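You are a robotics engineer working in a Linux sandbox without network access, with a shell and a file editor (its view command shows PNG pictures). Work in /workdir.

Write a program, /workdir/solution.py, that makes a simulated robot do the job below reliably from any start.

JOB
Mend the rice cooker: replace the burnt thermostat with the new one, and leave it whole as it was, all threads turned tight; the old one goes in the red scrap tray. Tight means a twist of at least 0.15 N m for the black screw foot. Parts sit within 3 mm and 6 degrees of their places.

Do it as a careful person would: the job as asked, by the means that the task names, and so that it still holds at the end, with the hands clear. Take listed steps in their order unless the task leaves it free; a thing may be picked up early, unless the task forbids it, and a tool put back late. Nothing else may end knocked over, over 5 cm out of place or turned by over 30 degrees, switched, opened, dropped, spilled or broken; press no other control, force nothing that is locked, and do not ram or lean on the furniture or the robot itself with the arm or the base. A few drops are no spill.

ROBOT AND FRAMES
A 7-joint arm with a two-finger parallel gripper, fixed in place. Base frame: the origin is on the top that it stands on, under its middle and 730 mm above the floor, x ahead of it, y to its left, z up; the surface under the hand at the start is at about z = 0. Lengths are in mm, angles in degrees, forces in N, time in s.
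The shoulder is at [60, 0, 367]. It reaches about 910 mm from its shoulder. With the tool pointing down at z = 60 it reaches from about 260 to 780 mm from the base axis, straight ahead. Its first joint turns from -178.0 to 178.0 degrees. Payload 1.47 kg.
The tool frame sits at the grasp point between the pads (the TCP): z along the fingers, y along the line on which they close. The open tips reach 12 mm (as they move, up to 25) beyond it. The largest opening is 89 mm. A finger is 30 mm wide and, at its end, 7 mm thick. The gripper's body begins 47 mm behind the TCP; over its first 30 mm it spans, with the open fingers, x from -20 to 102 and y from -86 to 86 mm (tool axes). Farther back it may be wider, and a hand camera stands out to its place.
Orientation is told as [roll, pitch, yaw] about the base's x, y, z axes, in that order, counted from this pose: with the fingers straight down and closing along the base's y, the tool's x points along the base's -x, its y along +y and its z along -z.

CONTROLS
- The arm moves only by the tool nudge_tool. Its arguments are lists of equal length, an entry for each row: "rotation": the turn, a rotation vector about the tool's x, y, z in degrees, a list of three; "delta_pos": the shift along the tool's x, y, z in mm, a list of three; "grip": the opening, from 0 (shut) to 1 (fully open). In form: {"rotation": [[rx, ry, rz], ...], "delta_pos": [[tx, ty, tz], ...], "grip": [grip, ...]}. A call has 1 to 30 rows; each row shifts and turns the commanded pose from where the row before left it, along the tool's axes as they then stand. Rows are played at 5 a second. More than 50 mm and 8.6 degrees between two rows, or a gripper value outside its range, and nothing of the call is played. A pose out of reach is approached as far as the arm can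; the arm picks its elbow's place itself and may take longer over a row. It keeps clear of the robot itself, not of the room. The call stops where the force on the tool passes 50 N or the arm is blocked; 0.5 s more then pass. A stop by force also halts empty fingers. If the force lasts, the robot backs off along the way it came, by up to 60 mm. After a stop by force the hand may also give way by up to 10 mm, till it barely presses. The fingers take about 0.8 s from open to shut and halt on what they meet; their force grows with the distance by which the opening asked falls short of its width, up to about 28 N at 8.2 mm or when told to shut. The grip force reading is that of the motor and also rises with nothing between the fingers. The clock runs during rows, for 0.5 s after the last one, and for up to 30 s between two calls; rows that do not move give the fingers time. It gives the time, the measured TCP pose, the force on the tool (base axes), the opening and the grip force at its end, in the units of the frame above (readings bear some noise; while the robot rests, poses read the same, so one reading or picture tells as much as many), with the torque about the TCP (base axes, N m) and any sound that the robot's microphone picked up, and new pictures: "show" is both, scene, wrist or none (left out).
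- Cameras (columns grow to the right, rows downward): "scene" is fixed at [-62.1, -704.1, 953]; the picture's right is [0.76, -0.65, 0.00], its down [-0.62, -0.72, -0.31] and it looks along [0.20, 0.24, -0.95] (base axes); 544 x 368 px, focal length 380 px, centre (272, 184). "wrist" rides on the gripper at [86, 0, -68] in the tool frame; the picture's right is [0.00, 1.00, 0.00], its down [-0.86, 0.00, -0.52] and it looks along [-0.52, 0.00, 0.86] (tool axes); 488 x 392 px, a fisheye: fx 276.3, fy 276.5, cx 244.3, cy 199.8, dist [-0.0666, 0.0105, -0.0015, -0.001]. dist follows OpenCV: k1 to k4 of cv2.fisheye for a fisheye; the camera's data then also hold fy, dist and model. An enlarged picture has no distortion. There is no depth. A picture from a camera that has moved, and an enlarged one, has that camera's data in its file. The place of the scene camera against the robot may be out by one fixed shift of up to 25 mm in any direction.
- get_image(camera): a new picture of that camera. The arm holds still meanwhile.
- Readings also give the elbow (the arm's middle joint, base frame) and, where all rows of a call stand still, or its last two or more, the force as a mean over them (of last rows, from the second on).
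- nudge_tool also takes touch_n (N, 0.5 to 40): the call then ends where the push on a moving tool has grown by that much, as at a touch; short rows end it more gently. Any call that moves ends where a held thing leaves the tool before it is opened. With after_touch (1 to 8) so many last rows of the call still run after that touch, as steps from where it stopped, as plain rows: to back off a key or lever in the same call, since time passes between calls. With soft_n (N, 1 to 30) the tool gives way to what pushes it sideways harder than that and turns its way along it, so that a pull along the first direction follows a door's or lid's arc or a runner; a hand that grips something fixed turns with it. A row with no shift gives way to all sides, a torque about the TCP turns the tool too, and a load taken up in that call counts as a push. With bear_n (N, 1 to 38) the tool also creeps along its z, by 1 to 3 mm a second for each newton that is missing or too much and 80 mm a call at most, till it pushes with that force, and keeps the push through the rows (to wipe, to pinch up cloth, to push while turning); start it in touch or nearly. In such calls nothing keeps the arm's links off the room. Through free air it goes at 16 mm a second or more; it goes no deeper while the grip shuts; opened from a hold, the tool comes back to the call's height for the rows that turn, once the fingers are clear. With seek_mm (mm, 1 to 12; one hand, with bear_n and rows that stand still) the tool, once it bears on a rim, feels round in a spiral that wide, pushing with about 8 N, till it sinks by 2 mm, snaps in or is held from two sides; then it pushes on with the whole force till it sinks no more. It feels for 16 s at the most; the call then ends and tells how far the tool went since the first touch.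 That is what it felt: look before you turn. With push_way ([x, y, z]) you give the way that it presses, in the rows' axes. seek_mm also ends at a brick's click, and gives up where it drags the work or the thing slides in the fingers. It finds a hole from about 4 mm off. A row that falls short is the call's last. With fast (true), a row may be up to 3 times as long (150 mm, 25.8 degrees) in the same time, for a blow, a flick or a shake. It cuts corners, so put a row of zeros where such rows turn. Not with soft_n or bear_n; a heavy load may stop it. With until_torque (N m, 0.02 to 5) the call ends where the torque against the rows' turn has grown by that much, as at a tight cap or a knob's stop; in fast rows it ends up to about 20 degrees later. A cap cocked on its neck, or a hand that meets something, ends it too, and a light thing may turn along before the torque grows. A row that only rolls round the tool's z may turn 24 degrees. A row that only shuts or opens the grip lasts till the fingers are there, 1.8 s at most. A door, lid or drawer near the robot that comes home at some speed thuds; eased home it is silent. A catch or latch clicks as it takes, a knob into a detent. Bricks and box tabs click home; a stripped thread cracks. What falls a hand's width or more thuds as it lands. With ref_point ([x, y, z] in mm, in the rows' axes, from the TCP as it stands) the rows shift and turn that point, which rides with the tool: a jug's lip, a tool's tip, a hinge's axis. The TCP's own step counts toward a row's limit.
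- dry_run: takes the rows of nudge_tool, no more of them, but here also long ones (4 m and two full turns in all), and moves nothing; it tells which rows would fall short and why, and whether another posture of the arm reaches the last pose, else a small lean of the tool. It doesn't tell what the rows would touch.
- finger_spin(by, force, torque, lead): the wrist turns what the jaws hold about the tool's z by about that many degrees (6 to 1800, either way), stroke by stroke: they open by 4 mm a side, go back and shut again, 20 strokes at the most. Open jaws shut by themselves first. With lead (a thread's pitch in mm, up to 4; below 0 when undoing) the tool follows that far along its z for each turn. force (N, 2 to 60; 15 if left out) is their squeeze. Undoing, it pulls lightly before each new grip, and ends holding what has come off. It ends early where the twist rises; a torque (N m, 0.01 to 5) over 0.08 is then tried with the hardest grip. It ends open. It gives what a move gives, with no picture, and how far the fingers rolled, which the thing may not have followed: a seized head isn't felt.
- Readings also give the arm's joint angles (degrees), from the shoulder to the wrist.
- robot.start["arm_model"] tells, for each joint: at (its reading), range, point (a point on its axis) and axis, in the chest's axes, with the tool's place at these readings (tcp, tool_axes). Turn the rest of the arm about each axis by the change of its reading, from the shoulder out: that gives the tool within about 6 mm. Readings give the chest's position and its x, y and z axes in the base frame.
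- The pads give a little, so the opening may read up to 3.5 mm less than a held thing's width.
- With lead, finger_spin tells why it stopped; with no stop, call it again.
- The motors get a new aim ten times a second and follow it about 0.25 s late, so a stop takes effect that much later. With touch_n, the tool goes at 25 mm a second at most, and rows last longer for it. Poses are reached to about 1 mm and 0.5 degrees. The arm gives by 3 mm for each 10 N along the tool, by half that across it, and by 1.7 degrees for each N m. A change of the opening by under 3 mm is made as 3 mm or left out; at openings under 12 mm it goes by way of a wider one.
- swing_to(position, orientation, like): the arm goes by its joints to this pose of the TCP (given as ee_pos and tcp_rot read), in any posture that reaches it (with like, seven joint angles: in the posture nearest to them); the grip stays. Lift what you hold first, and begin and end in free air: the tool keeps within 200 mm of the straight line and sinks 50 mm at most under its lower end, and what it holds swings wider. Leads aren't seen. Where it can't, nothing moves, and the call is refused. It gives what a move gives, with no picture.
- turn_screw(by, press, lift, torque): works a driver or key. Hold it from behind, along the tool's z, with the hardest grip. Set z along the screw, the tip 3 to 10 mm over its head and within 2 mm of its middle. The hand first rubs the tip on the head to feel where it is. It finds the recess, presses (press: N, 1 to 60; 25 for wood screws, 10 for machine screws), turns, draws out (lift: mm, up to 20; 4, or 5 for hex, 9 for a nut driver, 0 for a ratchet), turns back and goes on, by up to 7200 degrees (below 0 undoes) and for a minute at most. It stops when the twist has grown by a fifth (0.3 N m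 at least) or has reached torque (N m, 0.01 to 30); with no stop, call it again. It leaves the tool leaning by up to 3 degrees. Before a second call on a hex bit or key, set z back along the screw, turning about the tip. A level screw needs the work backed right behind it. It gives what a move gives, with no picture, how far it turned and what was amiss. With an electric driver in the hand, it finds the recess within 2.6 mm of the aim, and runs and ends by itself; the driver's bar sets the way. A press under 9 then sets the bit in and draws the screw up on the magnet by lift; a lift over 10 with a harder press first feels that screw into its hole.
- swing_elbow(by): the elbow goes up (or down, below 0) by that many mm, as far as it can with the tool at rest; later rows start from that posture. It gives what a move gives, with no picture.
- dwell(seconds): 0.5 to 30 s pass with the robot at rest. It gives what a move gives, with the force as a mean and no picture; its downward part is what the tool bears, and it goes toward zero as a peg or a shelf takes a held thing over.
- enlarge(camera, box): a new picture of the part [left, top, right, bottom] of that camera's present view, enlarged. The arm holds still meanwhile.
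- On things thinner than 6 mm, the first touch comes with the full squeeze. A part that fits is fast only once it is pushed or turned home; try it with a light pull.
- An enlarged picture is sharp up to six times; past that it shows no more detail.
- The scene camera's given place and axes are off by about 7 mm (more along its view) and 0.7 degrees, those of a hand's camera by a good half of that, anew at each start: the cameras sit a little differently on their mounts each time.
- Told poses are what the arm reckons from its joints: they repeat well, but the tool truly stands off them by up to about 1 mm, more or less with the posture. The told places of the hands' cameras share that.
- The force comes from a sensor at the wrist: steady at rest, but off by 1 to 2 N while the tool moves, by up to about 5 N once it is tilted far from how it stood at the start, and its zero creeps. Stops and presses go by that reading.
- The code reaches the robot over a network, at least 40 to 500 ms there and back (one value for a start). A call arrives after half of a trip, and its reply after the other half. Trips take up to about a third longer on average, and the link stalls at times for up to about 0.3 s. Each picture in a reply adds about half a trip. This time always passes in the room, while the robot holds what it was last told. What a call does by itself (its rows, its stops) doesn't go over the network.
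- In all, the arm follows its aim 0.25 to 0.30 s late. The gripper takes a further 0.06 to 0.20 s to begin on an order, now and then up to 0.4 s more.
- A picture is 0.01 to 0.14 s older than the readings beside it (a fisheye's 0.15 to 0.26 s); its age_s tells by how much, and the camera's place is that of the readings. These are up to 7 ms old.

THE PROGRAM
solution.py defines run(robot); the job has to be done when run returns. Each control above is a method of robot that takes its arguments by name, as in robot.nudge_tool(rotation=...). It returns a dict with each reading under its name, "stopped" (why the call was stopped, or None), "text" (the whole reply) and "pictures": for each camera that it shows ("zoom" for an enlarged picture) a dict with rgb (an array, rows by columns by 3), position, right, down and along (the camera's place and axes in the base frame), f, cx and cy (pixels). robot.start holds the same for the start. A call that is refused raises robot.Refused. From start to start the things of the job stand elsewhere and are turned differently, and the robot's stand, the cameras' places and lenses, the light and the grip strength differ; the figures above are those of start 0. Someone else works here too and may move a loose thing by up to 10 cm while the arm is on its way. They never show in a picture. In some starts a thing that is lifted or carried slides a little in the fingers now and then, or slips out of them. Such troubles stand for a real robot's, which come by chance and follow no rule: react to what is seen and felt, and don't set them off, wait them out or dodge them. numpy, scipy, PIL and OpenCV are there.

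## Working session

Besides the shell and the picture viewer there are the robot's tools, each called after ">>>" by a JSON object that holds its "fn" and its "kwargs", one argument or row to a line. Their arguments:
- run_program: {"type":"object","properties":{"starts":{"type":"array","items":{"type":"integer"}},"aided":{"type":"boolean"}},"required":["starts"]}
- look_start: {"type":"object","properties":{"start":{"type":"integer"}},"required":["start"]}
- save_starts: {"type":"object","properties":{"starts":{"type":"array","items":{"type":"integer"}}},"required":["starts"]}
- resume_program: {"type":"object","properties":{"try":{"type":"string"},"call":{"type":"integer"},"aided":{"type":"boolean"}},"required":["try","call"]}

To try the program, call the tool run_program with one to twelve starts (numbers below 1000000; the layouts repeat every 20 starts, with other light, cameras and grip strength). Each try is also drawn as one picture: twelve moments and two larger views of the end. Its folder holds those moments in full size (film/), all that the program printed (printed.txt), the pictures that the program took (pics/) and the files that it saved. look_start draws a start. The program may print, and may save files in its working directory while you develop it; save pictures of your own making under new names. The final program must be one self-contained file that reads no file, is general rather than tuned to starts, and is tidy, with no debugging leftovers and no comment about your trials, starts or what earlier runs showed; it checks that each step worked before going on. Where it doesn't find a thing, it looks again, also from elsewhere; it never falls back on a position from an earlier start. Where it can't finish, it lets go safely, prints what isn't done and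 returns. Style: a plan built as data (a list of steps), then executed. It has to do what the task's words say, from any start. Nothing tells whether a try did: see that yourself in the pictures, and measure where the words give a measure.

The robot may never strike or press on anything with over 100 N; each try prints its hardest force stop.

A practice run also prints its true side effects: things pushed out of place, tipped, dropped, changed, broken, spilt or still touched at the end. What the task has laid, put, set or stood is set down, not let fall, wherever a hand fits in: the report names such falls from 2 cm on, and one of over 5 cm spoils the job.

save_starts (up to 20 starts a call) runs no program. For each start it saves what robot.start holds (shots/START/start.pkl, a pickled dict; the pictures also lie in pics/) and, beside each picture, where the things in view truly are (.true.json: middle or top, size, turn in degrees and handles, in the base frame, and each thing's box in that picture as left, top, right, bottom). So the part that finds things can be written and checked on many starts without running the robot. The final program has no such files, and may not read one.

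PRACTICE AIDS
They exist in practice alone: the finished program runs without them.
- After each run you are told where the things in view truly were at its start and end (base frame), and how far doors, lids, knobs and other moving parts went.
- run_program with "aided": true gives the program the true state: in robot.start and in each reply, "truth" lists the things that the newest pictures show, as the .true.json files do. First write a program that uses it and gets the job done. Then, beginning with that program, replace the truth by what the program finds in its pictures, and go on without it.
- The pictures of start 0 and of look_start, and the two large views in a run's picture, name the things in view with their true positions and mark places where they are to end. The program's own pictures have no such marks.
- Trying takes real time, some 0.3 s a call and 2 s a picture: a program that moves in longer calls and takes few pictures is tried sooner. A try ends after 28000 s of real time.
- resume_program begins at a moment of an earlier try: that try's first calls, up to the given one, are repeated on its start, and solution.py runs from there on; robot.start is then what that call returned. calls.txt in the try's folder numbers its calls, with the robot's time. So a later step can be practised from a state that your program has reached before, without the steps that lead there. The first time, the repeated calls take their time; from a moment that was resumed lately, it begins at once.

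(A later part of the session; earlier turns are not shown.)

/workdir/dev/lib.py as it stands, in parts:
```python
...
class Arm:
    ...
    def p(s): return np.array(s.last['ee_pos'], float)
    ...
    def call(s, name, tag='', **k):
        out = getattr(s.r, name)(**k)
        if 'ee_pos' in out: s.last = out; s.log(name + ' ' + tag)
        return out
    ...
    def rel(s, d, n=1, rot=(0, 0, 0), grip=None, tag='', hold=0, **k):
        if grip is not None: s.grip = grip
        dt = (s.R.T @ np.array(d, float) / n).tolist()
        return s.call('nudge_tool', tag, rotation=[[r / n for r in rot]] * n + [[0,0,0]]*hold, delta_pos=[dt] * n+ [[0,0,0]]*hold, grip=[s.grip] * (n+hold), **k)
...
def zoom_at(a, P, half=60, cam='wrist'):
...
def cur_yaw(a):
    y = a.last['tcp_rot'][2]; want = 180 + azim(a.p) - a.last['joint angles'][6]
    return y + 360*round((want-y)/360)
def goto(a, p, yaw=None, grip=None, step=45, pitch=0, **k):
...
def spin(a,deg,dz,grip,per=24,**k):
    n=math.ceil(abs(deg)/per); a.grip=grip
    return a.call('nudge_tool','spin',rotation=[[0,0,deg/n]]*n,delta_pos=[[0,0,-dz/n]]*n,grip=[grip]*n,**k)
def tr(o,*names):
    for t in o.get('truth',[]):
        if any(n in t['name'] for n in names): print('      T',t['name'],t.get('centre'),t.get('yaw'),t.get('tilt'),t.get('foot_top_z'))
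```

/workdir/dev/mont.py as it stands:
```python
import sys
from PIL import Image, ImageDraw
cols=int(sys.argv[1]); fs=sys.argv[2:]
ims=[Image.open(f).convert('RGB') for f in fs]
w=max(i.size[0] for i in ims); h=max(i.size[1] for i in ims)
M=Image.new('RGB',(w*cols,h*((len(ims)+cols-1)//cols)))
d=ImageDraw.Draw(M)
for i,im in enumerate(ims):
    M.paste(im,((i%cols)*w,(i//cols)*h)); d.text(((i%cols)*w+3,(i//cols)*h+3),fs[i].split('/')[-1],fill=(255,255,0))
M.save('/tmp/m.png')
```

>>> {"fn": "resume_program", "kwargs": {
  "try": "007_start0",
  "call": 238,
  "aided": true
}}

```text
start 0: the program ran to its end; ended at 501 s after 66 calls; force stops 0; side effects: none; picture: runs/008_start0/film.png
truly, at the start (base frame, mm): new thermostat middle [179.0, -780.0, 14.0], turned -49.0 degrees; cream base shell middle [217.0, -380.0, 107.0], turned -90.0 degrees; black screw foot middle [277.0, -380.0, 121.0], turned -90.0 degrees; black screw foot middle [187.0, -432.0, 121.0], turned -90.0 degrees; black screw foot middle [187.0, -328.0, 121.0], turned -90.0 degrees; scrap tray top [276.0, -610.0, 4.0], turned 1.0 degrees
truly, at the end (base frame, mm): new thermostat middle [216.0, -380.0, 78.0], turned -35.0 degrees; coil spring middle [216.0, -381.0, 92.0], turned -90.0 degrees; cream base shell middle [1.0, -399.0, 19.0], turned -130.0 degrees; metal bridge middle [217.0, -380.0, 103.0], turned -90.0 degrees; black screw foot middle [149.0, -540.0, 10.0], turned 54.0 degrees; black screw foot middle [151.0, -601.0, 10.0], turned 134.0 degrees; black screw foot middle [90.0, -570.0, 10.0], turned 144.0 degrees; burnt thermostat middle [276.0, -611.0, 18.0], turned -90.0 degrees; scrap tray top [276.0, -610.0, 4.0], turned 0.0 degrees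; red scrap tray middle [276.0, -610.0, 13.0], turned 0.0 degrees; green round capacitor middle [201.0, -102.0, 25.0], turned 90.0 degrees; rice cooker leaflet middle [501.0, -554.0, 133.0], turned -95.0 degrees; large yellow transformer middle [363.0, -102.0, 27.0], turned 90.0 degrees; large brown capacitor middle [255.0, -34.0, 32.0], turned 0.0 degrees; small teal transformer middle [201.0, -34.0, 22.0], turned -90.0 degrees; black round capacitor middle [147.0, -34.0, 22.0], turned 0.0 degrees
goto t 482.0 p [38.7, -640.9, 189.2] r [0.2, 0.1, 90.1] F [-0.1, -0.2, -0.8] T [0.01, -0.02, 0.01] w 18.1 gf 28.4 stop 
      T new thermostat [216.0, -380.0, 78.0] -35.0 0 [64.0, 91.0]
      T coil spring [216.0, -381.0, 92.0] -90.0 0 [86.0, 98.0]
      T cream base shell [1.0, -399.0, 19.0] -130.0 0 [0.0, 37.0]
      T metal bridge [38.0, -641.0, 168.0] -90.0 0 [163.0, 173.0]
nudge_tool goto t 484.7 p [217.6, -379.6, 190.1] r [0.1, 0.1, 90.1] F [0.2, -0.2, -0.3] T [0.02, 0.03, -0.01] w 18.1 gf 28.0 stop 
nudge_tool goto t 485.9 p [217.1, -380.9, 137.0] r [0.2, 0.1, 90.1] F [0.2, -0.1, 0.0] T [-0.01, 0.03, 0.01] w 18.1 gf 28.2 stop 
nudge_tool goto t 486.8 p [216.7, -379.4, 138.5] r [-0.2, -0.3, 90.1] F [-0.1, -0.2, -0.4] T [0.01, -0.01, 0.01] w 18.1 gf 28.4 stop 
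      T metal bridge [217.0, -379.0, 117.0] -90.0 0 [113.0, 122.0]
nudge_tool  t 489.9 p [217.0, -380.2, 125.6] r [-0.1, -0.3, 90.1] F [0.3, 0.1, 0.2] T [-0.04, 0.05, 0.01] w 18.1 gf 27.7 stop stopped in row 11: the force on the tool changed by as much as was ask
nudge_tool press t 490.9 p [217.1, -380.4, 125.5] r [-0.1, -0.3, 90.1] F [0.2, 0.6, 2.4] T [0.0, 0.11, -0.01] w 18.1 gf 28.1 stop 
nudge_tool press t 492.0 p [217.3, -380.7, 125.4] r [-0.1, -0.2, 90.0] F [-0.2, 0.3, 7.2] T [0.05, 0.14, 0.0] w 18.1 gf 28.1 stop 
nudge_tool press t 493.1 p [217.5, -380.8, 125.4] r [-0.1, -0.3, 90.1] F [-0.1, 3.4, 11.0] T [0.07, 0.16, 0.0] w 18.1 gf 28.1 stop 
nudge_tool press t 494.2 p [217.6, -380.8, 125.3] r [-0.1, -0.3, 90.1] F [-1.8, 4.5, 16.5] T [0.1, 0.19, 0.04] w 18.1 gf 28.3 stop 
nudge_tool press t 495.2 p [217.7, -380.8, 125.3] r [-0.2, -0.3, 90.1] F [-1.6, 7.4, 20.3] T [0.12, 0.18, 0.02] w 18.1 gf 28.0 stop 
nudge_tool press t 496.3 p [217.1, -380.5, 124.5] r [-0.2, -0.4, 90.1] F [-2.8, 9.4, 24.4] T [0.16, 0.14, 0.03] w 18.1 gf 27.7 stop 
      | heard: snap
nudge_tool press t 497.4 p [217.1, -380.5, 124.5] r [-0.2, -0.4, 90.1] F [-2.8, 9.4, 26.5] T [0.2, 0.14, 0.01] w 18.1 gf 27.7 stop 
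      T metal bridge [217.0, -380.0, 103.0] -90.0 0 [99.0, 108.0]
nudge_tool  t 499.3 p [217.1, -380.3, 124.4] r [-0.2, -0.3, 90.1] F [0.1, 0.0, -0.5] T [-0.01, 0.02, 0.0] w 31.9 gf 0.0 stop 
nudge_tool goto t 500.4 p [217.0, -379.5, 160.6] r [0.1, 0.2, 90.1] F [-0.1, 0.0, 0.0] T [-0.01, -0.02, 0.0] w 31.9 gf 0.0 stop 
      T new thermostat [216.0, -380.0, 78.0] -35.0 0 [64.0, 91.0]
      T coil spring [216.0, -381.0, 92.0] -90.0 0 [86.0, 98.0]
      T metal bridge [217.0, -380.0, 103.0] -90.0 0 [99.0, 108.0]
```

```bash
cd /workdir; d=$(ls -d runs/* | tail -1); grep -v "goto.*stop $" $d/printed.txt | cut -c1-170; tail -1 $d/calls.txt; cd $d/pics; python3 /workdir/dev/mont.py 4 $(ls *zoom.png | tail -8)
```

```text
nudge_tool  t 418.1 p [169.3, -746.6, 29.2] r [0.0, 27.0, 98.6] F [0.2, -0.3, 0.6] T [-0.05, -0.09, 0.03] w 26.8 gf 0.5 stop 
nudge_tool  t 420.8 p [157.2, -667.9, 36.2] r [0.1, 26.8, 98.6] F [-0.1, 0.2, -0.3] T [-0.05, -0.03, 0.02] w 26.8 gf 0.1 stop stopped in row 5: the force on the tool chan
nudge_tool  t 422.0 p [156.8, -667.9, 37.0] r [0.1, 26.9, 98.6] F [0.0, 0.3, 0.0] T [-0.05, -0.01, 0.0] w 61.6 gf 0.1 stop 
      T new thermostat [153.0, -644.0, 14.0] -36.0 0 [0.0, 27.0]
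nudge_tool  t 432.2 p [152.5, -643.0, 33.4] r [0.0, -0.1, 89.9] F [0.5, -0.1, 0.1] T [0.0, 0.06, 0.0] w 39.5 gf 27.8 stop 
nudge_tool  t 433.5 p [153.0, -642.5, 52.9] r [0.0, -0.1, 89.9] F [0.0, -0.2, -0.3] T [0.02, 0.0, 0.01] w 39.5 gf 28.5 stop 
      T new thermostat [152.0, -645.0, 171.0] -36.0 0 [157.0, 185.0]
      T coil spring [-31.0, -560.0, 6.0] -90.0 0 [0.0, 13.0]
      T cream base shell [1.0, -399.0, 19.0] -130.0 0 [0.0, 37.0]
      T metal bridge [39.0, -641.0, 5.0] -90.0 0 [0.0, 9.0]
nudge_tool  t 443.5 p [217.2, -380.3, 99.6] r [0.0, -0.2, 90.1] F [0.7, -0.7, 0.9] T [-0.03, -0.01, 0.01] w 39.5 gf 27.5 stop stopped in row 12: the force on the tool cha
nudge_tool  t 444.6 p [217.2, -380.1, 99.5] r [-0.1, 0.1, 90.0] F [0.3, -1.3, 4.8] T [-0.12, -0.01, 0.01] w 39.5 gf 27.8 stop 
      T new thermostat [217.0, -380.0, 78.0] -35.0 3 [64.0, 93.0]
nudge_tool  t 446.4 p [217.1, -380.0, 99.4] r [-0.1, 0.1, 90.0] F [0.3, -0.2, 0.1] T [0.02, 0.04, 0.01] w 51.7 gf 0.1 stop 
nudge_tool  t 456.0 p [-31.0, -559.9, 26.4] r [0.3, -0.3, 90.0] F [-0.2, 0.2, 0.2] T [-0.04, -0.02, 0.01] w 24.9 gf 22.0 stop 
nudge_tool  t 457.3 p [-31.6, -559.5, 46.7] r [0.3, -0.3, 90.0] F [0.2, 0.2, -0.3] T [-0.04, 0.02, 0.0] w 24.9 gf 21.7 stop 
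      T new thermostat [217.0, -380.0, 78.0] -34.0 0 [64.0, 91.0]
      T coil spring [-31.0, -559.0, 169.0] -90.0 1 [163.0, 176.0]
      T cream base shell [1.0, -399.0, 19.0] -130.0 0 [0.0, 37.0]
      T metal bridge [39.0, -641.0, 5.0] -90.0 0 [0.0, 9.0]
nudge_tool  t 467.8 p [216.1, -380.6, 112.4] r [-0.1, 0.0, 90.0] F [0.2, 0.0, 0.5] T [-0.02, 0.03, 0.01] w 24.9 gf 22.2 stop stopped in row 11: the force on the tool chan
nudge_tool  t 469.1 p [216.0, -380.6, 112.3] r [-0.1, 0.0, 90.0] F [0.2, 0.0, 0.1] T [-0.01, 0.02, 0.0] w 40.1 gf 0.0 stop 
      T new thermostat [216.0, -380.0, 78.0] -35.0 0 [64.0, 91.0]
      T coil spring [216.0, -381.0, 92.0] -90.0 0 [86.0, 98.0]
nudge_tool  t 478.4 p [39.1, -640.8, 25.6] r [-0.1, -0.4, 90.1] F [0.2, 0.2, 0.9] T [0.04, -0.01, 0.0] w 18.1 gf 27.2 stop 
nudge_tool  t 479.7 p [39.2, -640.9, 45.7] r [-0.1, -0.4, 90.1] F [0.5, -0.3, -0.5] T [0.03, 0.07, 0.0] w 18.1 gf 28.1 stop 
      T new thermostat [216.0, -380.0, 78.0] -35.0 0 [64.0, 91.0]
      T coil spring [216.0, -381.0, 92.0] -90.0 0 [86.0, 98.0]
      T cream base shell [1.0, -399.0, 19.0] -130.0 0 [0.0, 37.0]
      T metal bridge [38.0, -641.0, 168.0] -90.0 0 [163.0, 173.0]
      T metal bridge [217.0, -379.0, 117.0] -90.0 0 [113.0, 122.0]
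nudge_tool  t 489.9 p [217.0, -380.2, 125.6] r [-0.1, -0.3, 90.1] F [0.3, 0.1, 0.2] T [-0.04, 0.05, 0.01] w 18.1 gf 27.7 stop stopped in row 11: the force on the tool cha
nudge_tool press t 490.9 p [217.1, -380.4, 125.5] r [-0.1, -0.3, 90.1] F [0.2, 0.6, 2.4] T [0.0, 0.11, -0.01] w 18.1 gf 28.1 stop 
nudge_tool press t 492.0 p [217.3, -380.7, 125.4] r [-0.1, -0.2, 90.0] F [-0.2, 0.3, 7.2] T [0.05, 0.14, 0.0] w 18.1 gf 28.1 stop 
nudge_tool press t 493.1 p [217.5, -380.8, 125.4] r [-0.1, -0.3, 90.1] F [-0.1, 3.4, 11.0] T [0.07, 0.16, 0.0] w 18.1 gf 28.1 stop 
nudge_tool press t 494.2 p [217.6, -380.8, 125.3] r [-0.1, -0.3, 90.1] F [-1.8, 4.5, 16.5] T [0.1, 0.19, 0.04] w 18.1 gf 28.3 stop 
nudge_tool press t 495.2 p [217.7, -380.8, 125.3] r [-0.2, -0.3, 90.1] F [-1.6, 7.4, 20.3] T [0.12, 0.18, 0.02] w 18.1 gf 28.0 stop 
nudge_tool press t 496.3 p [217.1, -380.5, 124.5] r [-0.2, -0.4, 90.1] F [-2.8, 9.4, 24.4] T [0.16, 0.14, 0.03] w 18.1 gf 27.7 stop 
      | heard: snap
nudge_tool press t 497.4 p [217.1, -380.5, 124.5] r [-0.2, -0.4, 90.1] F [-2.8, 9.4, 26.5] T [0.2, 0.14, 0.01] w 18.1 gf 27.7 stop 
      T metal bridge [217.0, -380.0, 103.0] -90.0 0 [99.0, 108.0]
nudge_tool  t 499.3 p [217.1, -380.3, 124.4] r [-0.2, -0.3, 90.1] F [0.1, 0.0, -0.5] T [-0.01, 0.02, 0.0] w 31.9 gf 0.0 stop 
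      T new thermostat [216.0, -380.0, 78.0] -35.0 0 [64.0, 91.0]
      T coil spring [216.0, -381.0, 92.0] -90.0 0 [86.0, 98.0]
      T metal bridge [217.0, -380.0, 103.0] -90.0 0 [99.0, 108.0]
304 500.5 s enlarge
```

View /tmp/m.png

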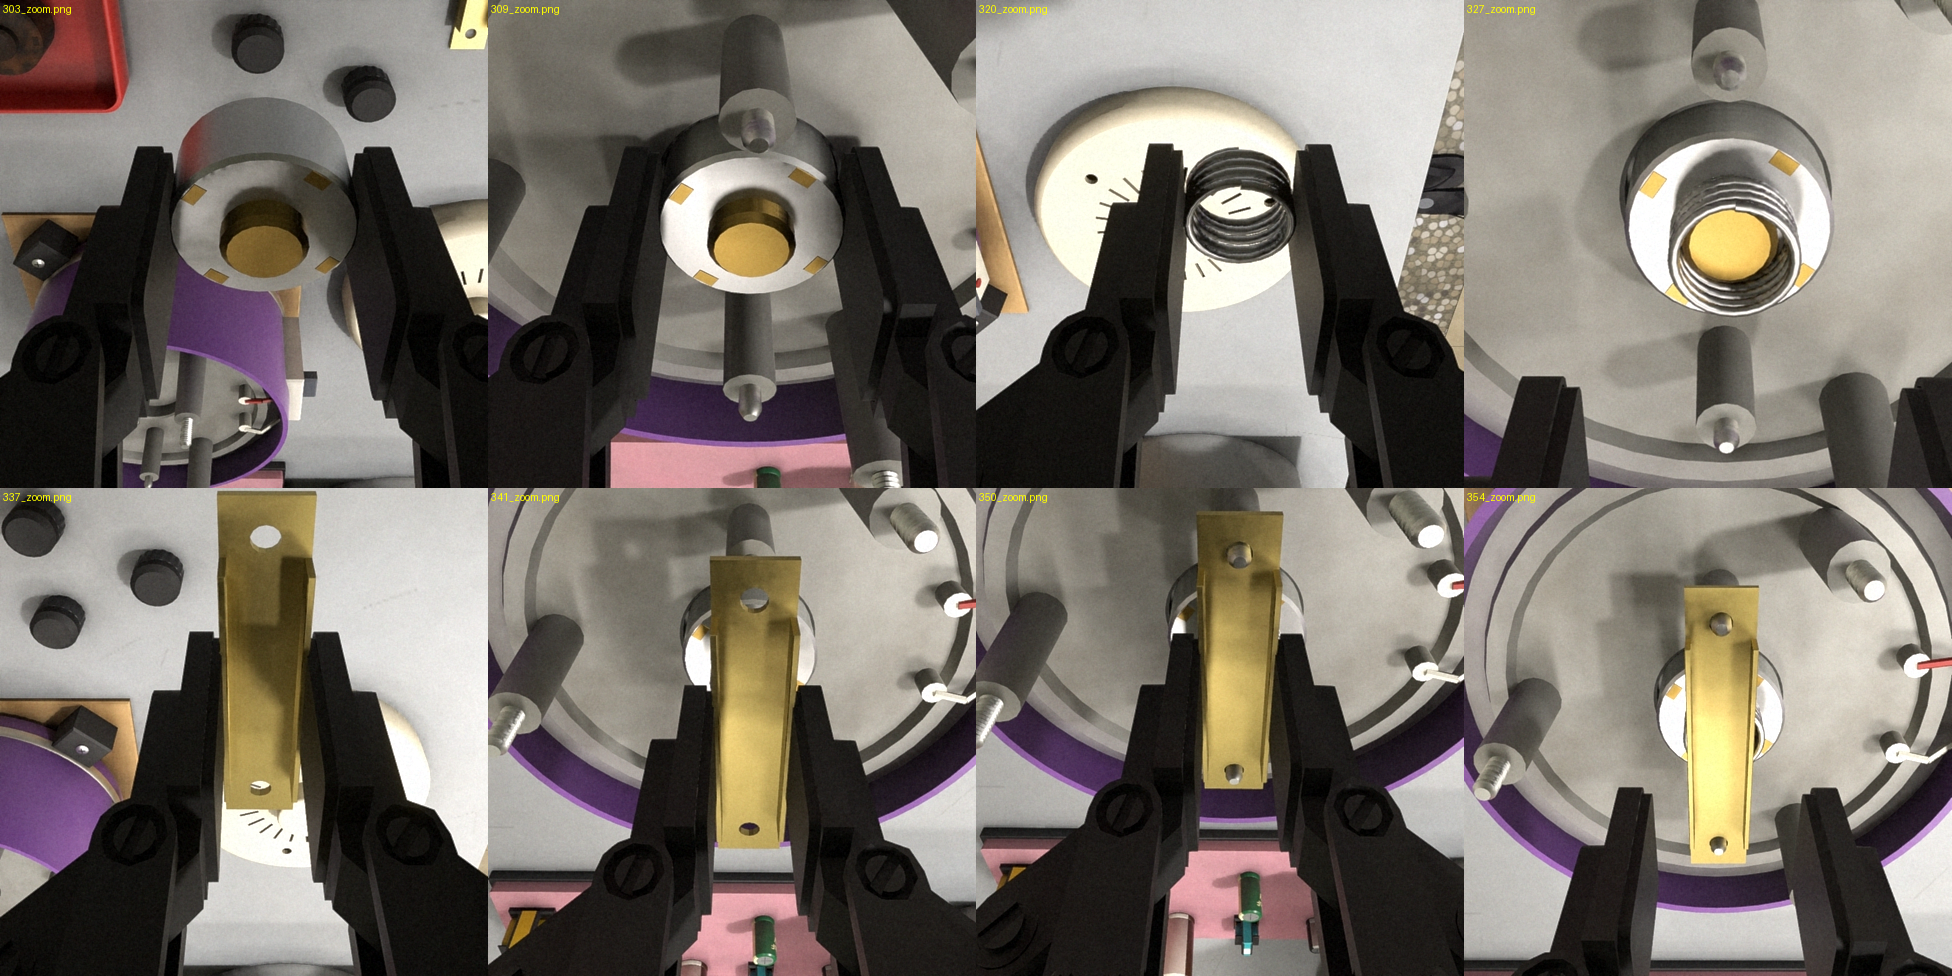

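```bash
cd /workdir; ls runs dev; head -12 runs/008_start0/printed.txt | cut -c1-170
cat > dev/e1.py <<'EOF'
def run(robot):
    a = Arm(robot); a.grip=0.7
    C=np.array([217,-380.])
    def fine(p,yaw=None):
        goto(a,p,yaw,step=20); goto(a,p,yaw)
    def take(xy,z,yaw,g,gs,zz=190):
        goto(a,[*a.p[:2],zz]); goto(a,[*xy,zz],yaw,grip=g); goto(a,[*xy,z+30]); fine([*xy,z])
        a.rel([0,0,0],grip=gs); a.rel([0,0,20],n=3); goto(a,[*xy,zz])
        tr(zoom_at(a,a.p+[0,0,-20],150),'shell')
    take((0.5,-399.5),49,-10,0.62,0.3,220)
    goto(a,[*C,220],30); fine([*C,158]); 
    tr(zoom_at(a,a.p+[0,0,-20],190),'shell')
    a.rel([0,0,-25],n=18,touch_n=3); a.rel([0,0,-2],n=2)
    tr(zoom_at(a,a.p+[0,0,-20],190),'shell')
    a.rel([0,0,0],grip=0.62)
    f=np.array([277,-380.])
    take((149,-540),28,0,0.45,0.2)
    goto(a,[*f,190],cur_yaw(a)); spin(a,-165-a.last['joint angles'][6],0,0.2)
    fine([*f,158])
    a.rel([0,0,-15],n=12,touch_n=3)
    tr(zoom_at(a,a.p+[0,0,-20],70),'foot')
    a.rel([0,0,-1.5],n=1)
    for k in range(14):
        o=spin(a,165-a.last['joint angles'][6],-330/360,0.2,until_torque=0.1)
        tr(robot.get_image(camera='wrist'),'foot') if k in(0,1) else None
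        if o['stopped']: 
            print(o['text']); 
            if a.p[2]<142: break
        if k<2:
            a.rel([0,0,3],n=2,hold=2,tag='pull'); a.rel([0,0,-3],n=1)
        a.rel([0,0,0],grip=0.45)
        spin(a,-165-a.last['joint angles'][6],0,0.45)
        a.rel([0,0,0],grip=0.2)
    a.rel([0,0,0],grip=0.45)
    spin(a,-a.last['joint angles'][6],0,0.45)
    a.rel([0,0,0],grip=0.0)
    for k in range(12):
        o=a.call('nudge_tool','tight',rotation=[[0,0,2]]+[[0,0,0]]*2,delta_pos=[[0,0,0]]*3,grip=[0]*3)
        if abs(o['wrist_torque'][2])>0.35: break
    a.rel([0,0,0],grip=0.45)
    goto(a,[*f,190])
    tr(zoom_at(a,[*f,120],70),'foot')
EOF
cat dev/lib.py dev/e1.py > solution.py
```

```text
dev:
e1.py
lib.py
mont.py

runs:
002_start0
003_start0
004_start0
005_start0
006_start0
007_start0
008_start0
nudge_tool goto t 412.9 p [165.1, -724.2, 74.5] r [0.2, 26.8, 98.7] F [-0.1, -0.3, -0.4] T [-0.01, -0.02, 0.01] w 61.6 gf 0.1 stop 
nudge_tool goto t 415.1 p [170.8, -747.6, 32.4] r [-0.3, 27.4, 98.9] F [-0.3, 0.1, -0.3] T [-0.04, -0.04, 0.03] w 61.6 gf 0.0 stop 
nudge_tool goto t 416.0 p [169.0, -746.6, 29.1] r [0.1, 26.9, 98.6] F [-0.4, -0.3, -0.3] T [0.01, -0.06, 0.04] w 61.6 gf 0.1 stop 
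nudge_tool  t 418.1 p [169.3, -746.6, 29.2] r [0.0, 27.0, 98.6] F [0.2, -0.3, 0.6] T [-0.05, -0.09, 0.03] w 26.8 gf 0.5 stop 
nudge_tool goto t 419.2 p [157.0, -668.1, 40.3] r [0.1, 27.1, 98.6] F [-0.3, 0.0, 0.0] T [-0.05, -0.04, 0.02] w 26.8 gf 0.7 stop 
nudge_tool  t 420.8 p [157.2, -667.9, 36.2] r [0.1, 26.8, 98.6] F [-0.1, 0.2, -0.3] T [-0.05, -0.03, 0.02] w 26.8 gf 0.1 stop stopped in row 5: the force on the tool chan
nudge_tool  t 422.0 p [156.8, -667.9, 37.0] r [0.1, 26.9, 98.6] F [0.0, 0.3, 0.0] T [-0.05, -0.01, 0.0] w 61.6 gf 0.1 stop 
nudge_tool goto t 423.6 p [153.9, -648.2, 116.5] r [0.1, 0.1, 98.8] F [-0.2, 0.0, -0.2] T [0.0, -0.04, 0.02] w 61.6 gf 0.0 stop 
      T new thermostat [153.0, -644.0, 14.0] -36.0 0 [0.0, 27.0]
nudge_tool goto t 425.1 p [154.4, -648.3, 190.8] r [0.0, 0.0, 98.8] F [0.0, -0.1, -0.2] T [0.01, -0.01, 0.01] w 61.6 gf 0.1 stop 
nudge_tool goto t 426.2 p [152.8, -644.5, 190.3] r [0.0, -0.1, 89.8] F [0.1, 0.0, 0.1] T [-0.02, 0.01, 0.0] w 54.7 gf 0.0 stop 
nudge_tool goto t 428.2 p [154.0, -644.1, 64.7] r [0.0, -0.1, 89.9] F [-0.1, 0.3, -0.1] T [-0.05, -0.01, 0.0] w 54.7 gf 0.1 stop 
```

>>> {"fn": "resume_program", "kwargs": {
  "try": "008_start0",
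  "call": 304,
  "aided": true
}}

```text
start 0: the program ran to its end; ended at 642 s after 86 calls; force stops 0; side effects: none; picture: runs/009_start0/film.png
truly, at the start (base frame, mm): new thermostat middle [179.0, -780.0, 14.0], turned -49.0 degrees; cream base shell middle [217.0, -380.0, 107.0], turned -90.0 degrees; black screw foot middle [277.0, -380.0, 121.0], turned -90.0 degrees; black screw foot middle [187.0, -432.0, 121.0], turned -90.0 degrees; black screw foot middle [187.0, -328.0, 121.0], turned -90.0 degrees; scrap tray top [276.0, -610.0, 4.0], turned 1.0 degrees
truly, at the end (base frame, mm): cream base shell middle [217.0, -381.0, 107.0], turned -90.0 degrees; metal bridge middle [217.0, -380.0, 103.0], turned -90.0 degrees; black screw foot middle [277.0, -380.0, 122.0], turned 84.0 degrees; black screw foot middle [151.0, -601.0, 10.0], turned 134.0 degrees; black screw foot middle [90.0, -570.0, 10.0], turned 144.0 degrees; burnt thermostat middle [276.0, -611.0, 18.0], turned -90.0 degrees; scrap tray top [276.0, -610.0, 4.0], turned 0.0 degrees; red scrap tray middle [276.0, -610.0, 13.0], turned 0.0 degrees; rice cooker leaflet middle [501.0, -554.0, 133.0], turned -95.0 degrees; black round capacitor middle [309.0, -102.0, 22.0], turned -90.0 degrees; green round capacitor middle [201.0, -102.0, 25.0], turned 90.0 degrees; large yellow transformer middle [363.0, -102.0, 27.0], turned 90.0 degrees; short white header middle [147.0, -102.0, 18.0], turned -90.0 degrees; large brown capacitor middle [255.0, -34.0, 32.0], turned 0.0 degrees; yellow block capacitor middle [309.0, -34.0, 22.0], turned 0.0 degrees; small teal transformer middle [201.0, -34.0, 22.0], turned -90.0 degrees
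grew by the amount asked; the commanded pose is now the measured one
nudge_tool  t 621.7 p [277.6, -380.7, 138.6] r [-0.1, -0.1, -27.9] F [-0.4, 0.2, -0.1] T [-0.05, -0.06, 0.01] w 40.1 gf 0.0 stop 
nudge_tool spin t 623.4 p [277.8, -380.2, 138.4] r [-0.1, 0.1, 81.8] F [0.2, 0.0, -0.1] T [-0.01, 0.03, 0.0] w 40.1 gf 0.1 stop 
nudge_tool  t 624.7 p [277.4, -380.3, 138.4] r [-0.2, 0.1, 81.6] F [-0.5, 0.0, -0.1] T [-0.02, 0.02, 0.01] w 27.6 gf 28.2 stop 
nudge_tool tight t 626.0 p [277.4, -380.2, 138.4] r [-0.2, 0.1, 79.7] F [-0.2, 0.2, 0.0] T [0.01, 0.03, 0.04] w 27.6 gf 27.8 stop 
nudge_tool tight t 627.2 p [277.4, -379.8, 138.5] r [-0.3, 0.1, 77.6] F [-0.1, 0.0, -0.1] T [-0.06, -0.01, 0.14] w 27.2 gf 28.1 stop 
nudge_tool tight t 628.5 p [277.4, -379.7, 138.5] r [-0.4, 0.0, 75.7] F [-0.1, 0.6, -0.2] T [-0.04, -0.01, 0.08] w 26.8 gf 27.7 stop 
nudge_tool tight t 629.8 p [277.4, -379.6, 138.4] r [-0.4, 0.0, 73.5] F [0.2, 0.8, 0.3] T [0.01, 0.04, -0.13] w 26.8 gf 27.6 stop 
nudge_tool tight t 631.0 p [277.5, -379.5, 138.4] r [-0.5, 0.1, 71.2] F [0.7, 0.5, 0.1] T [0.0, 0.0, 0.01] w 26.8 gf 28.0 stop 
nudge_tool tight t 632.3 p [277.4, -379.7, 138.4] r [-0.5, 0.0, 70.0] F [2.2, 2.1, 0.1] T [-0.07, -0.04, 0.19] w 26.8 gf 27.7 stop 
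nudge_tool tight t 633.6 p [277.4, -379.7, 138.4] r [-0.5, 0.2, 67.9] F [0.8, -0.6, -0.2] T [-0.11, -0.03, 0.35] w 26.8 gf 27.6 stop 
nudge_tool tight t 634.9 p [277.5, -379.7, 138.4] r [-0.5, 0.2, 66.1] F [-0.2, 1.5, 1.4] T [-0.03, 0.01, 0.24] w 26.8 gf 28.6 stop 
nudge_tool tight t 636.1 p [277.5, -379.7, 138.4] r [-0.5, 0.1, 63.8] F [-0.5, 1.2, 1.4] T [-0.03, 0.03, 0.2] w 26.4 gf 27.9 stop 
nudge_tool tight t 637.4 p [277.4, -379.8, 138.4] r [-0.5, 0.1, 62.2] F [-0.1, -0.3, 0.2] T [0.08, 0.13, 0.28] w 26.4 gf 27.6 stop 
nudge_tool tight t 638.7 p [277.5, -379.8, 138.4] r [-0.3, 0.1, 59.9] F [-0.5, -0.1, -0.2] T [-0.14, -0.14, 0.32] w 26.4 gf 27.9 stop 
nudge_tool tight t 640.0 p [277.5, -379.7, 138.4] r [-0.3, 0.3, 58.0] F [0.2, -1.3, -0.1] T [0.02, 0.02, 0.4] w 26.4 gf 28.3 stop 
nudge_tool  t 641.0 p [277.5, -379.8, 138.4] r [-0.3, 0.2, 57.4] F [0.2, 0.0, -0.2] T [-0.01, 0.04, 0.01] w 40.1 gf 0.0 stop 
nudge_tool goto t 642.1 p [276.7, -380.5, 189.9] r [-0.2, -0.2, 57.5] F [0.0, -0.2, -0.1] T [0.0, -0.01, 0.0] w 40.1 gf 0.0 stop 
      T black screw foot [277.0, -380.0, 122.0] 84.0 0 [112.0, 131.0]
      T black screw foot [151.0, -601.0, 10.0] 134.0 0 [0.0, 19.0]
      T black screw foot [90.0, -570.0, 10.0] 144.0 0 [0.0, 19.0]
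```

```bash
cd /workdir; d=$(ls -d runs/* | tail -1); grep -v "goto.*stop $" $d/printed.txt | grep -v "w 39.*gf 0\|w 40.*gf 0" | cut -c1-150; tail -1 $d/calls.txt; cd $d/pics; python3 /workdir/dev/mont.py 3 $(ls *zoom.png | tail -6)
```

```text
nudge_tool  t 512.0 p [-0.0, -399.5, 48.9] r [0.0, 0.4, -9.7] F [0.1, 0.3, 1.7] T [0.27, -0.03, 0.0] w 39.1 gf 27.9 stop 
nudge_tool  t 513.2 p [0.6, -399.3, 68.9] r [0.1, 0.3, -9.7] F [0.1, -0.1, -0.9] T [0.0, 0.0, 0.0] w 39.1 gf 27.6 stop 
      T cream base shell [0.0, -399.0, 190.0] -130.0 1 [170.0, 210.0]
      T cream base shell [218.0, -379.0, 127.0] -90.0 1 [107.0, 148.0]
nudge_tool  t 521.8 p [217.3, -380.3, 150.1] r [0.2, -0.2, 29.9] F [0.0, 0.0, -0.7] T [-0.06, 0.09, 0.01] w 39.1 gf 28.1 stop stopped in row 9: the fo
nudge_tool  t 522.9 p [217.0, -380.2, 147.4] r [-0.1, -0.1, 30.1] F [-2.0, -1.6, -0.6] T [-0.09, 0.07, 0.08] w 39.1 gf 28.0 stop 
      T cream base shell [218.0, -379.0, 117.0] -90.0 0 [98.0, 136.0]
nudge_tool  t 524.4 p [217.9, -379.2, 147.2] r [-0.1, -0.1, 30.1] F [-0.2, 0.1, -0.1] T [-0.03, -0.02, 0.0] w 55.3 gf 0.1 stop 
nudge_tool  t 532.0 p [148.5, -539.0, 28.5] r [-0.1, -0.1, 0.0] F [0.1, -0.2, -0.1] T [0.02, 0.01, 0.02] w 27.6 gf 25.7 stop 
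nudge_tool  t 533.3 p [148.4, -539.2, 48.1] r [-0.1, 0.0, 0.0] F [0.2, 0.2, -0.3] T [-0.03, 0.04, 0.0] w 27.6 gf 26.4 stop 
      T cream base shell [217.0, -381.0, 107.0] -90.0 0 [89.0, 126.0]
nudge_tool spin t 540.7 p [278.1, -379.7, 190.3] r [-0.1, 0.2, -90.1] F [0.2, 0.0, -0.2] T [-0.01, 0.03, 0.0] w 27.6 gf 26.2 stop 
nudge_tool  t 545.0 p [276.9, -380.8, 149.7] r [-0.1, 0.2, -89.9] F [0.0, 0.3, 0.1] T [-0.03, 0.0, 0.01] w 27.6 gf 26.5 stop stopped in row 9: the for
      T black screw foot [276.0, -382.0, 131.0] -36.0 1 [121.0, 140.0]
      T black screw foot [151.0, -601.0, 10.0] 134.0 0 [0.0, 19.0]
      T black screw foot [90.0, -570.0, 10.0] 144.0 0 [0.0, 19.0]
nudge_tool  t 546.1 p [277.0, -380.8, 149.7] r [-0.1, 0.3, -89.9] F [-0.4, 1.3, 2.5] T [-0.01, 0.0, 0.0] w 27.6 gf 25.7 stop 
nudge_tool spin t 550.0 p [276.9, -379.9, 146.5] r [0.1, 0.0, -53.5] F [0.4, 0.6, -0.4] T [-0.01, -0.01, -0.01] w 27.6 gf 25.5 stop 
      T black screw foot [277.0, -380.0, 127.0] 3.0 0 [118.0, 137.0]
      T black screw foot [151.0, -601.0, 10.0] 134.0 0 [0.0, 19.0]
      T black screw foot [90.0, -570.0, 10.0] 144.0 0 [0.0, 19.0]
nudge_tool pull t 551.6 p [276.9, -379.9, 146.5] r [0.2, 0.0, -53.4] F [1.2, -3.5, -8.3] T [-0.03, -0.08, -0.02] w 27.6 gf 25.6 stop 
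nudge_tool  t 552.5 p [276.9, -379.9, 146.5] r [0.2, 0.0, -53.4] F [0.2, -0.8, -3.7] T [0.0, -0.04, 0.0] w 27.6 gf 26.0 stop 
nudge_tool  t 558.3 p [277.5, -380.1, 147.1] r [0.0, 0.2, -115.4] F [2.0, -1.3, 0.4] T [-0.05, -0.05, 0.03] w 26.8 gf 23.7 stop 
nudge_tool spin t 561.6 p [277.2, -380.2, 146.1] r [0.0, -0.1, -55.4] F [1.6, 0.5, 2.1] T [-0.03, 0.12, 0.02] w 26.8 gf 24.0 stop 
      T black screw foot [277.0, -380.0, 126.0] 62.0 0 [117.0, 136.0]
      T black screw foot [151.0, -601.0, 10.0] 134.0 0 [0.0, 19.0]
      T black screw foot [90.0, -570.0, 10.0] 144.0 0 [0.0, 19.0]
nudge_tool pull t 563.3 p [277.3, -380.1, 146.1] r [-0.2, -0.1, -55.2] F [1.7, -2.3, -4.7] T [-0.14, 0.07, 0.0] w 26.8 gf 23.3 stop 
nudge_tool  t 564.1 p [277.3, -380.1, 146.1] r [-0.2, -0.1, -55.2] F [0.9, 0.0, 0.1] T [-0.08, 0.11, 0.0] w 26.8 gf 23.7 stop 
nudge_tool  t 570.1 p [277.5, -380.5, 146.1] r [0.0, 0.0, -115.7] F [2.2, -1.1, -0.1] T [-0.04, -0.02, 0.02] w 27.9 gf 25.5 stop 
nudge_tool spin t 573.3 p [277.3, -380.6, 145.2] r [0.0, -0.2, -54.7] F [2.1, -1.2, 0.9] T [-0.12, -0.07, 0.03] w 27.9 gf 25.5 stop 
nudge_tool  t 579.0 p [277.6, -380.5, 144.5] r [0.0, -0.2, -115.5] F [2.6, -1.5, 0.0] T [-0.04, -0.01, 0.02] w 27.2 gf 22.7 stop 
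nudge_tool spin t 582.7 p [277.4, -380.6, 143.6] r [0.0, -0.2, -54.3] F [1.8, -1.4, 2.2] T [-0.02, -0.02, 0.03] w 27.2 gf 22.8 stop 
nudge_tool  t 588.8 p [277.2, -380.8, 143.0] r [-0.1, -0.2, -115.5] F [2.1, -2.2, -0.1] T [-0.01, -0.02, 0.03] w 27.2 gf 24.7 stop 
nudge_tool spin t 592.2 p [277.5, -380.6, 142.2] r [0.1, -0.2, -54.0] F [1.6, -1.7, 0.1] T [-0.13, -0.11, -0.02] w 27.2 gf 24.4 stop 
nudge_tool  t 598.2 p [277.6, -380.2, 141.9] r [0.1, -0.1, -115.8] F [2.2, -1.0, 0.0] T [-0.06, -0.03, 0.02] w 27.9 gf 24.7 stop 
nudge_tool spin t 601.9 p [277.0, -380.1, 141.0] r [0.0, -0.1, -54.3] F [0.8, 0.0, 2.0] T [-0.05, -0.03, 0.03] w 27.9 gf 24.8 stop 
nudge_tool  t 608.3 p [277.7, -380.0, 140.8] r [0.0, -0.2, -116.0] F [3.4, -0.6, -0.1] T [0.03, 0.11, 0.0] w 26.4 gf 27.6 stop 
nudge_tool spin t 611.5 p [277.1, -379.8, 139.5] r [-0.1, -0.1, -54.2] F [0.6, 1.3, 2.6] T [-0.09, -0.1, 0.03] w 26.4 gf 27.3 stop 
nudge_tool  t 617.2 p [277.6, -380.5, 139.3] r [0.0, 0.0, -115.7] F [1.6, -0.5, -0.1] T [-0.05, 0.01, 0.03] w 27.6 gf 24.7 stop 
nudge_tool spin t 620.5 p [276.8, -380.2, 138.6] r [-0.1, -0.1, -27.9] F [-0.1, 1.8, 0.7] T [-0.01, 0.04, -0.07] w 27.2 gf 24.2 stop stopped in row 13
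t: 620.5
ee_pos: [276.8, -380.2, 138.6]
tcp_rot: [-0.1, -0.1, -27.9]
ft_force: [-0.1, 1.8, 0.7]
wrist_torque: [-0.01, 0.04, -0.07]
grip_width: 27.2
gripper_force: 24.2
joint angles: [10.3, 40.2, -70.9, 131.6, 54.9, 48.2, 109.3]
elbow: [267.9, -11.9, 580.0]
joints allow a turn about the tool's z of: [70.0, -320.0]
chest position: [0.1, 0.0, 367.0]
chest axes: [[1.0, 0.0, 0.0], [0.0, 1.0, 0.0], [0.0, 0.0, 1.0]]
stopped in row 13: the torque grew by the amount asked; the commanded pose is now the measured one
nudge_tool  t 624.7 p [277.4, -380.3, 138.4] r [-0.2, 0.1, 81.6] F [-0.5, 0.0, -0.1] T [-0.02, 0.02, 0.01] w 27.6 gf 28.2 stop 
nudge_tool tight t 626.0 p [277.4, -380.2, 138.4] r [-0.2, 0.1, 79.7] F [-0.2, 0.2, 0.0] T [0.01, 0.03, 0.04] w 27.6 gf 27.8 stop 
nudge_tool tight t 627.2 p [277.4, -379.8, 138.5] r [-0.3, 0.1, 77.6] F [-0.1, 0.0, -0.1] T [-0.06, -0.01, 0.14] w 27.2 gf 28.1 stop 
nudge_tool tight t 628.5 p [277.4, -379.7, 138.5] r [-0.4, 0.0, 75.7] F [-0.1, 0.6, -0.2] T [-0.04, -0.01, 0.08] w 26.8 gf 27.7 stop 
nudge_tool tight t 629.8 p [277.4, -379.6, 138.4] r [-0.4, 0.0, 73.5] F [0.2, 0.8, 0.3] T [0.01, 0.04, -0.13] w 26.8 gf 27.6 stop 
nudge_tool tight t 631.0 p [277.5, -379.5, 138.4] r [-0.5, 0.1, 71.2] F [0.7, 0.5, 0.1] T [0.0, 0.0, 0.01] w 26.8 gf 28.0 stop 
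nudge_tool tight t 632.3 p [277.4, -379.7, 138.4] r [-0.5, 0.0, 70.0] F [2.2, 2.1, 0.1] T [-0.07, -0.04, 0.19] w 26.8 gf 27.7 stop 
nudge_tool tight t 633.6 p [277.4, -379.7, 138.4] r [-0.5, 0.2, 67.9] F [0.8, -0.6, -0.2] T [-0.11, -0.03, 0.35] w 26.8 gf 27.6 stop 
nudge_tool tight t 634.9 p [277.5, -379.7, 138.4] r [-0.5, 0.2, 66.1] F [-0.2, 1.5, 1.4] T [-0.03, 0.01, 0.24] w 26.8 gf 28.6 stop 
nudge_tool tight t 636.1 p [277.5, -379.7, 138.4] r [-0.5, 0.1, 63.8] F [-0.5, 1.2, 1.4] T [-0.03, 0.03, 0.2] w 26.4 gf 27.9 stop 
nudge_tool tight t 637.4 p [277.4, -379.8, 138.4] r [-0.5, 0.1, 62.2] F [-0.1, -0.3, 0.2] T [0.08, 0.13, 0.28] w 26.4 gf 27.6 stop 
nudge_tool tight t 638.7 p [277.5, -379.8, 138.4] r [-0.3, 0.1, 59.9] F [-0.5, -0.1, -0.2] T [-0.14, -0.14, 0.32] w 26.4 gf 27.9 stop 
nudge_tool tight t 640.0 p [277.5, -379.7, 138.4] r [-0.3, 0.3, 58.0] F [0.2, -1.3, -0.1] T [0.02, 0.02, 0.4] w 26.4 gf 28.3 stop 
      T black screw foot [277.0, -380.0, 122.0] 84.0 0 [112.0, 131.0]
      T black screw foot [151.0, -601.0, 10.0] 134.0 0 [0.0, 19.0]
      T black screw foot [90.0, -570.0, 10.0] 144.0 0 [0.0, 19.0]
390 642.2 s enlarge
```

View /tmp/m.png

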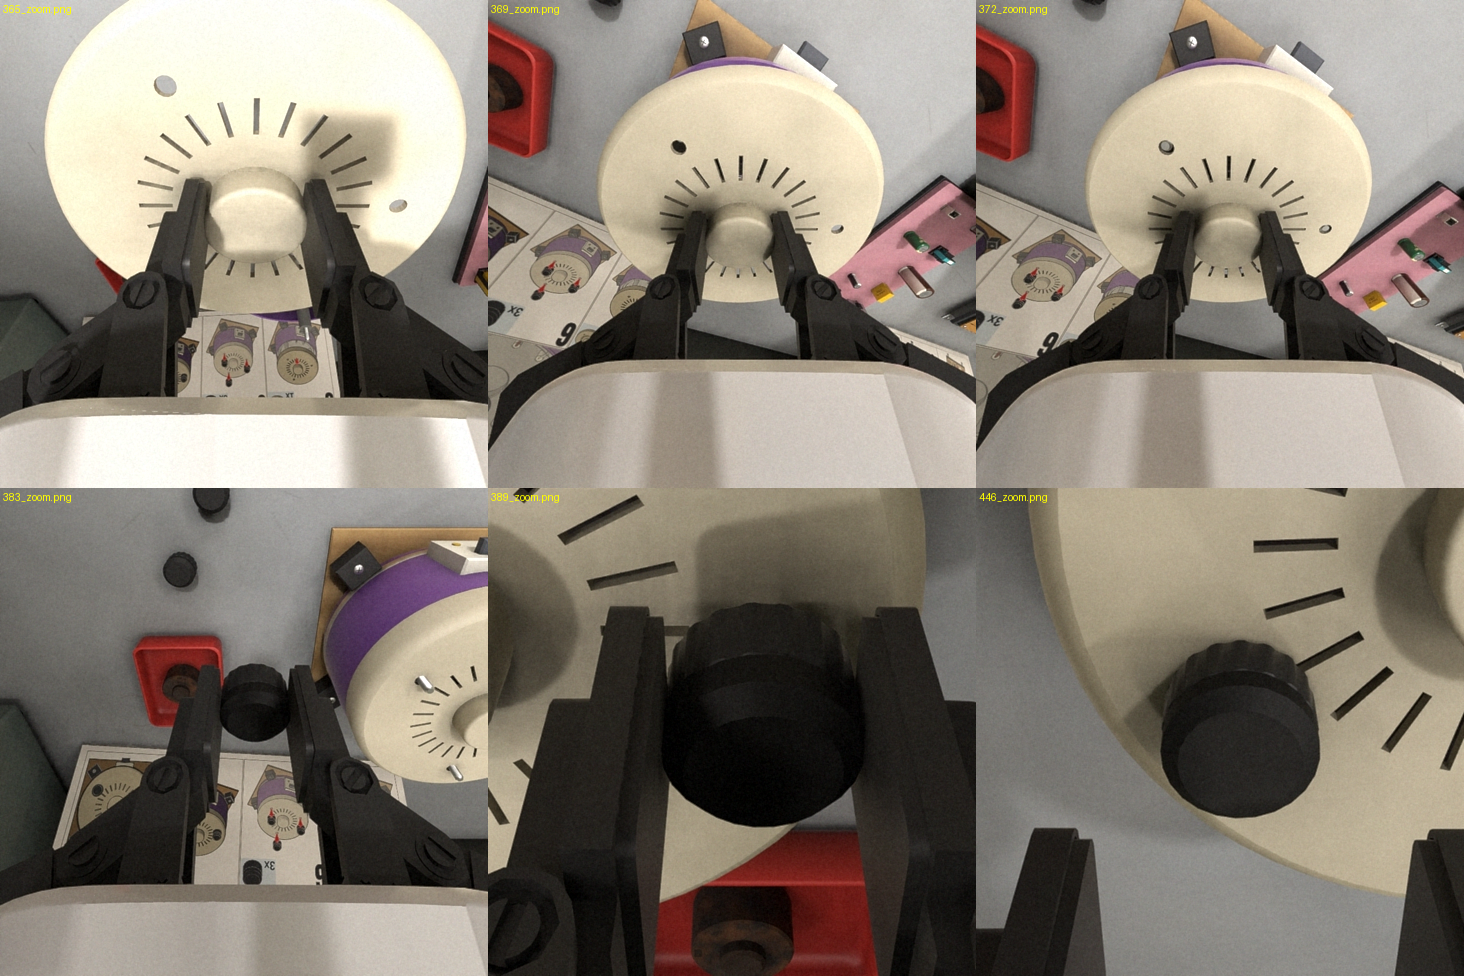

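```bash
cd /workdir; grep -E " (617|620|621)\.[0-9] s" runs/009_start0/calls.txt; cat runs/009_start0/pics/389_zoom.json; echo
cat > dev/e1.py <<'EOF'
def run(robot):
    a = Arm(robot); a.grip=0.2
    def fy():
        o=robot.enlarge(camera='wrist',box=[200,200,290,290])
        return [(t['yaw'],t['centre'][2]) for t in o['truth'] if 'foot' in t['name'] and t['centre'][2]>100]
    def slow(step,n):
        for k in range(n):
            o=robot.nudge_tool(rotation=[[0,0,step]]+[[0,0,0]]*2,delta_pos=[[0,0,0]]*3,grip=[0]*3); a.last=o
            print('  yaw',o['tcp_rot'][2],'Tz',o['wrist_torque'][2],'w',o['grip_width'],fy(), o.get('heard'))
    print(fy())
    spin(a,-60,0,0.0); print(fy())
    slow(5,18)
    print('undo'); slow(-4,10)
    a.rel([0,0,0],grip=0.45)
    spin(a,-a.last['joint angles'][6],0,0.45)
    print(fy())
    o=a.call('finger_spin',by=360,force=20,torque=0.25,lead=1.0); print(o['text'][-300:]); print(o.keys()); print(fy())
    a.rel([0,0,0],grip=0.0); print(fy())
    print('undo'); slow(-2,12)
EOF
cat dev/lib.py dev/e1.py > solution.py
```

```text
371 617.2 s nudge_tool
372 620.5 s nudge_tool
373 621.7 s nudge_tool
{"position": [276.9, -295.4, 217.6], "right": [1.0, 0.0018, -0.0001], "down": [0.0015, -0.8569, 0.5154], "along": [0.0009, -0.5154, -0.8569], "f": 845.2, "cx": 244.9, "cy": 22.4, "age_s": 0.22}
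```

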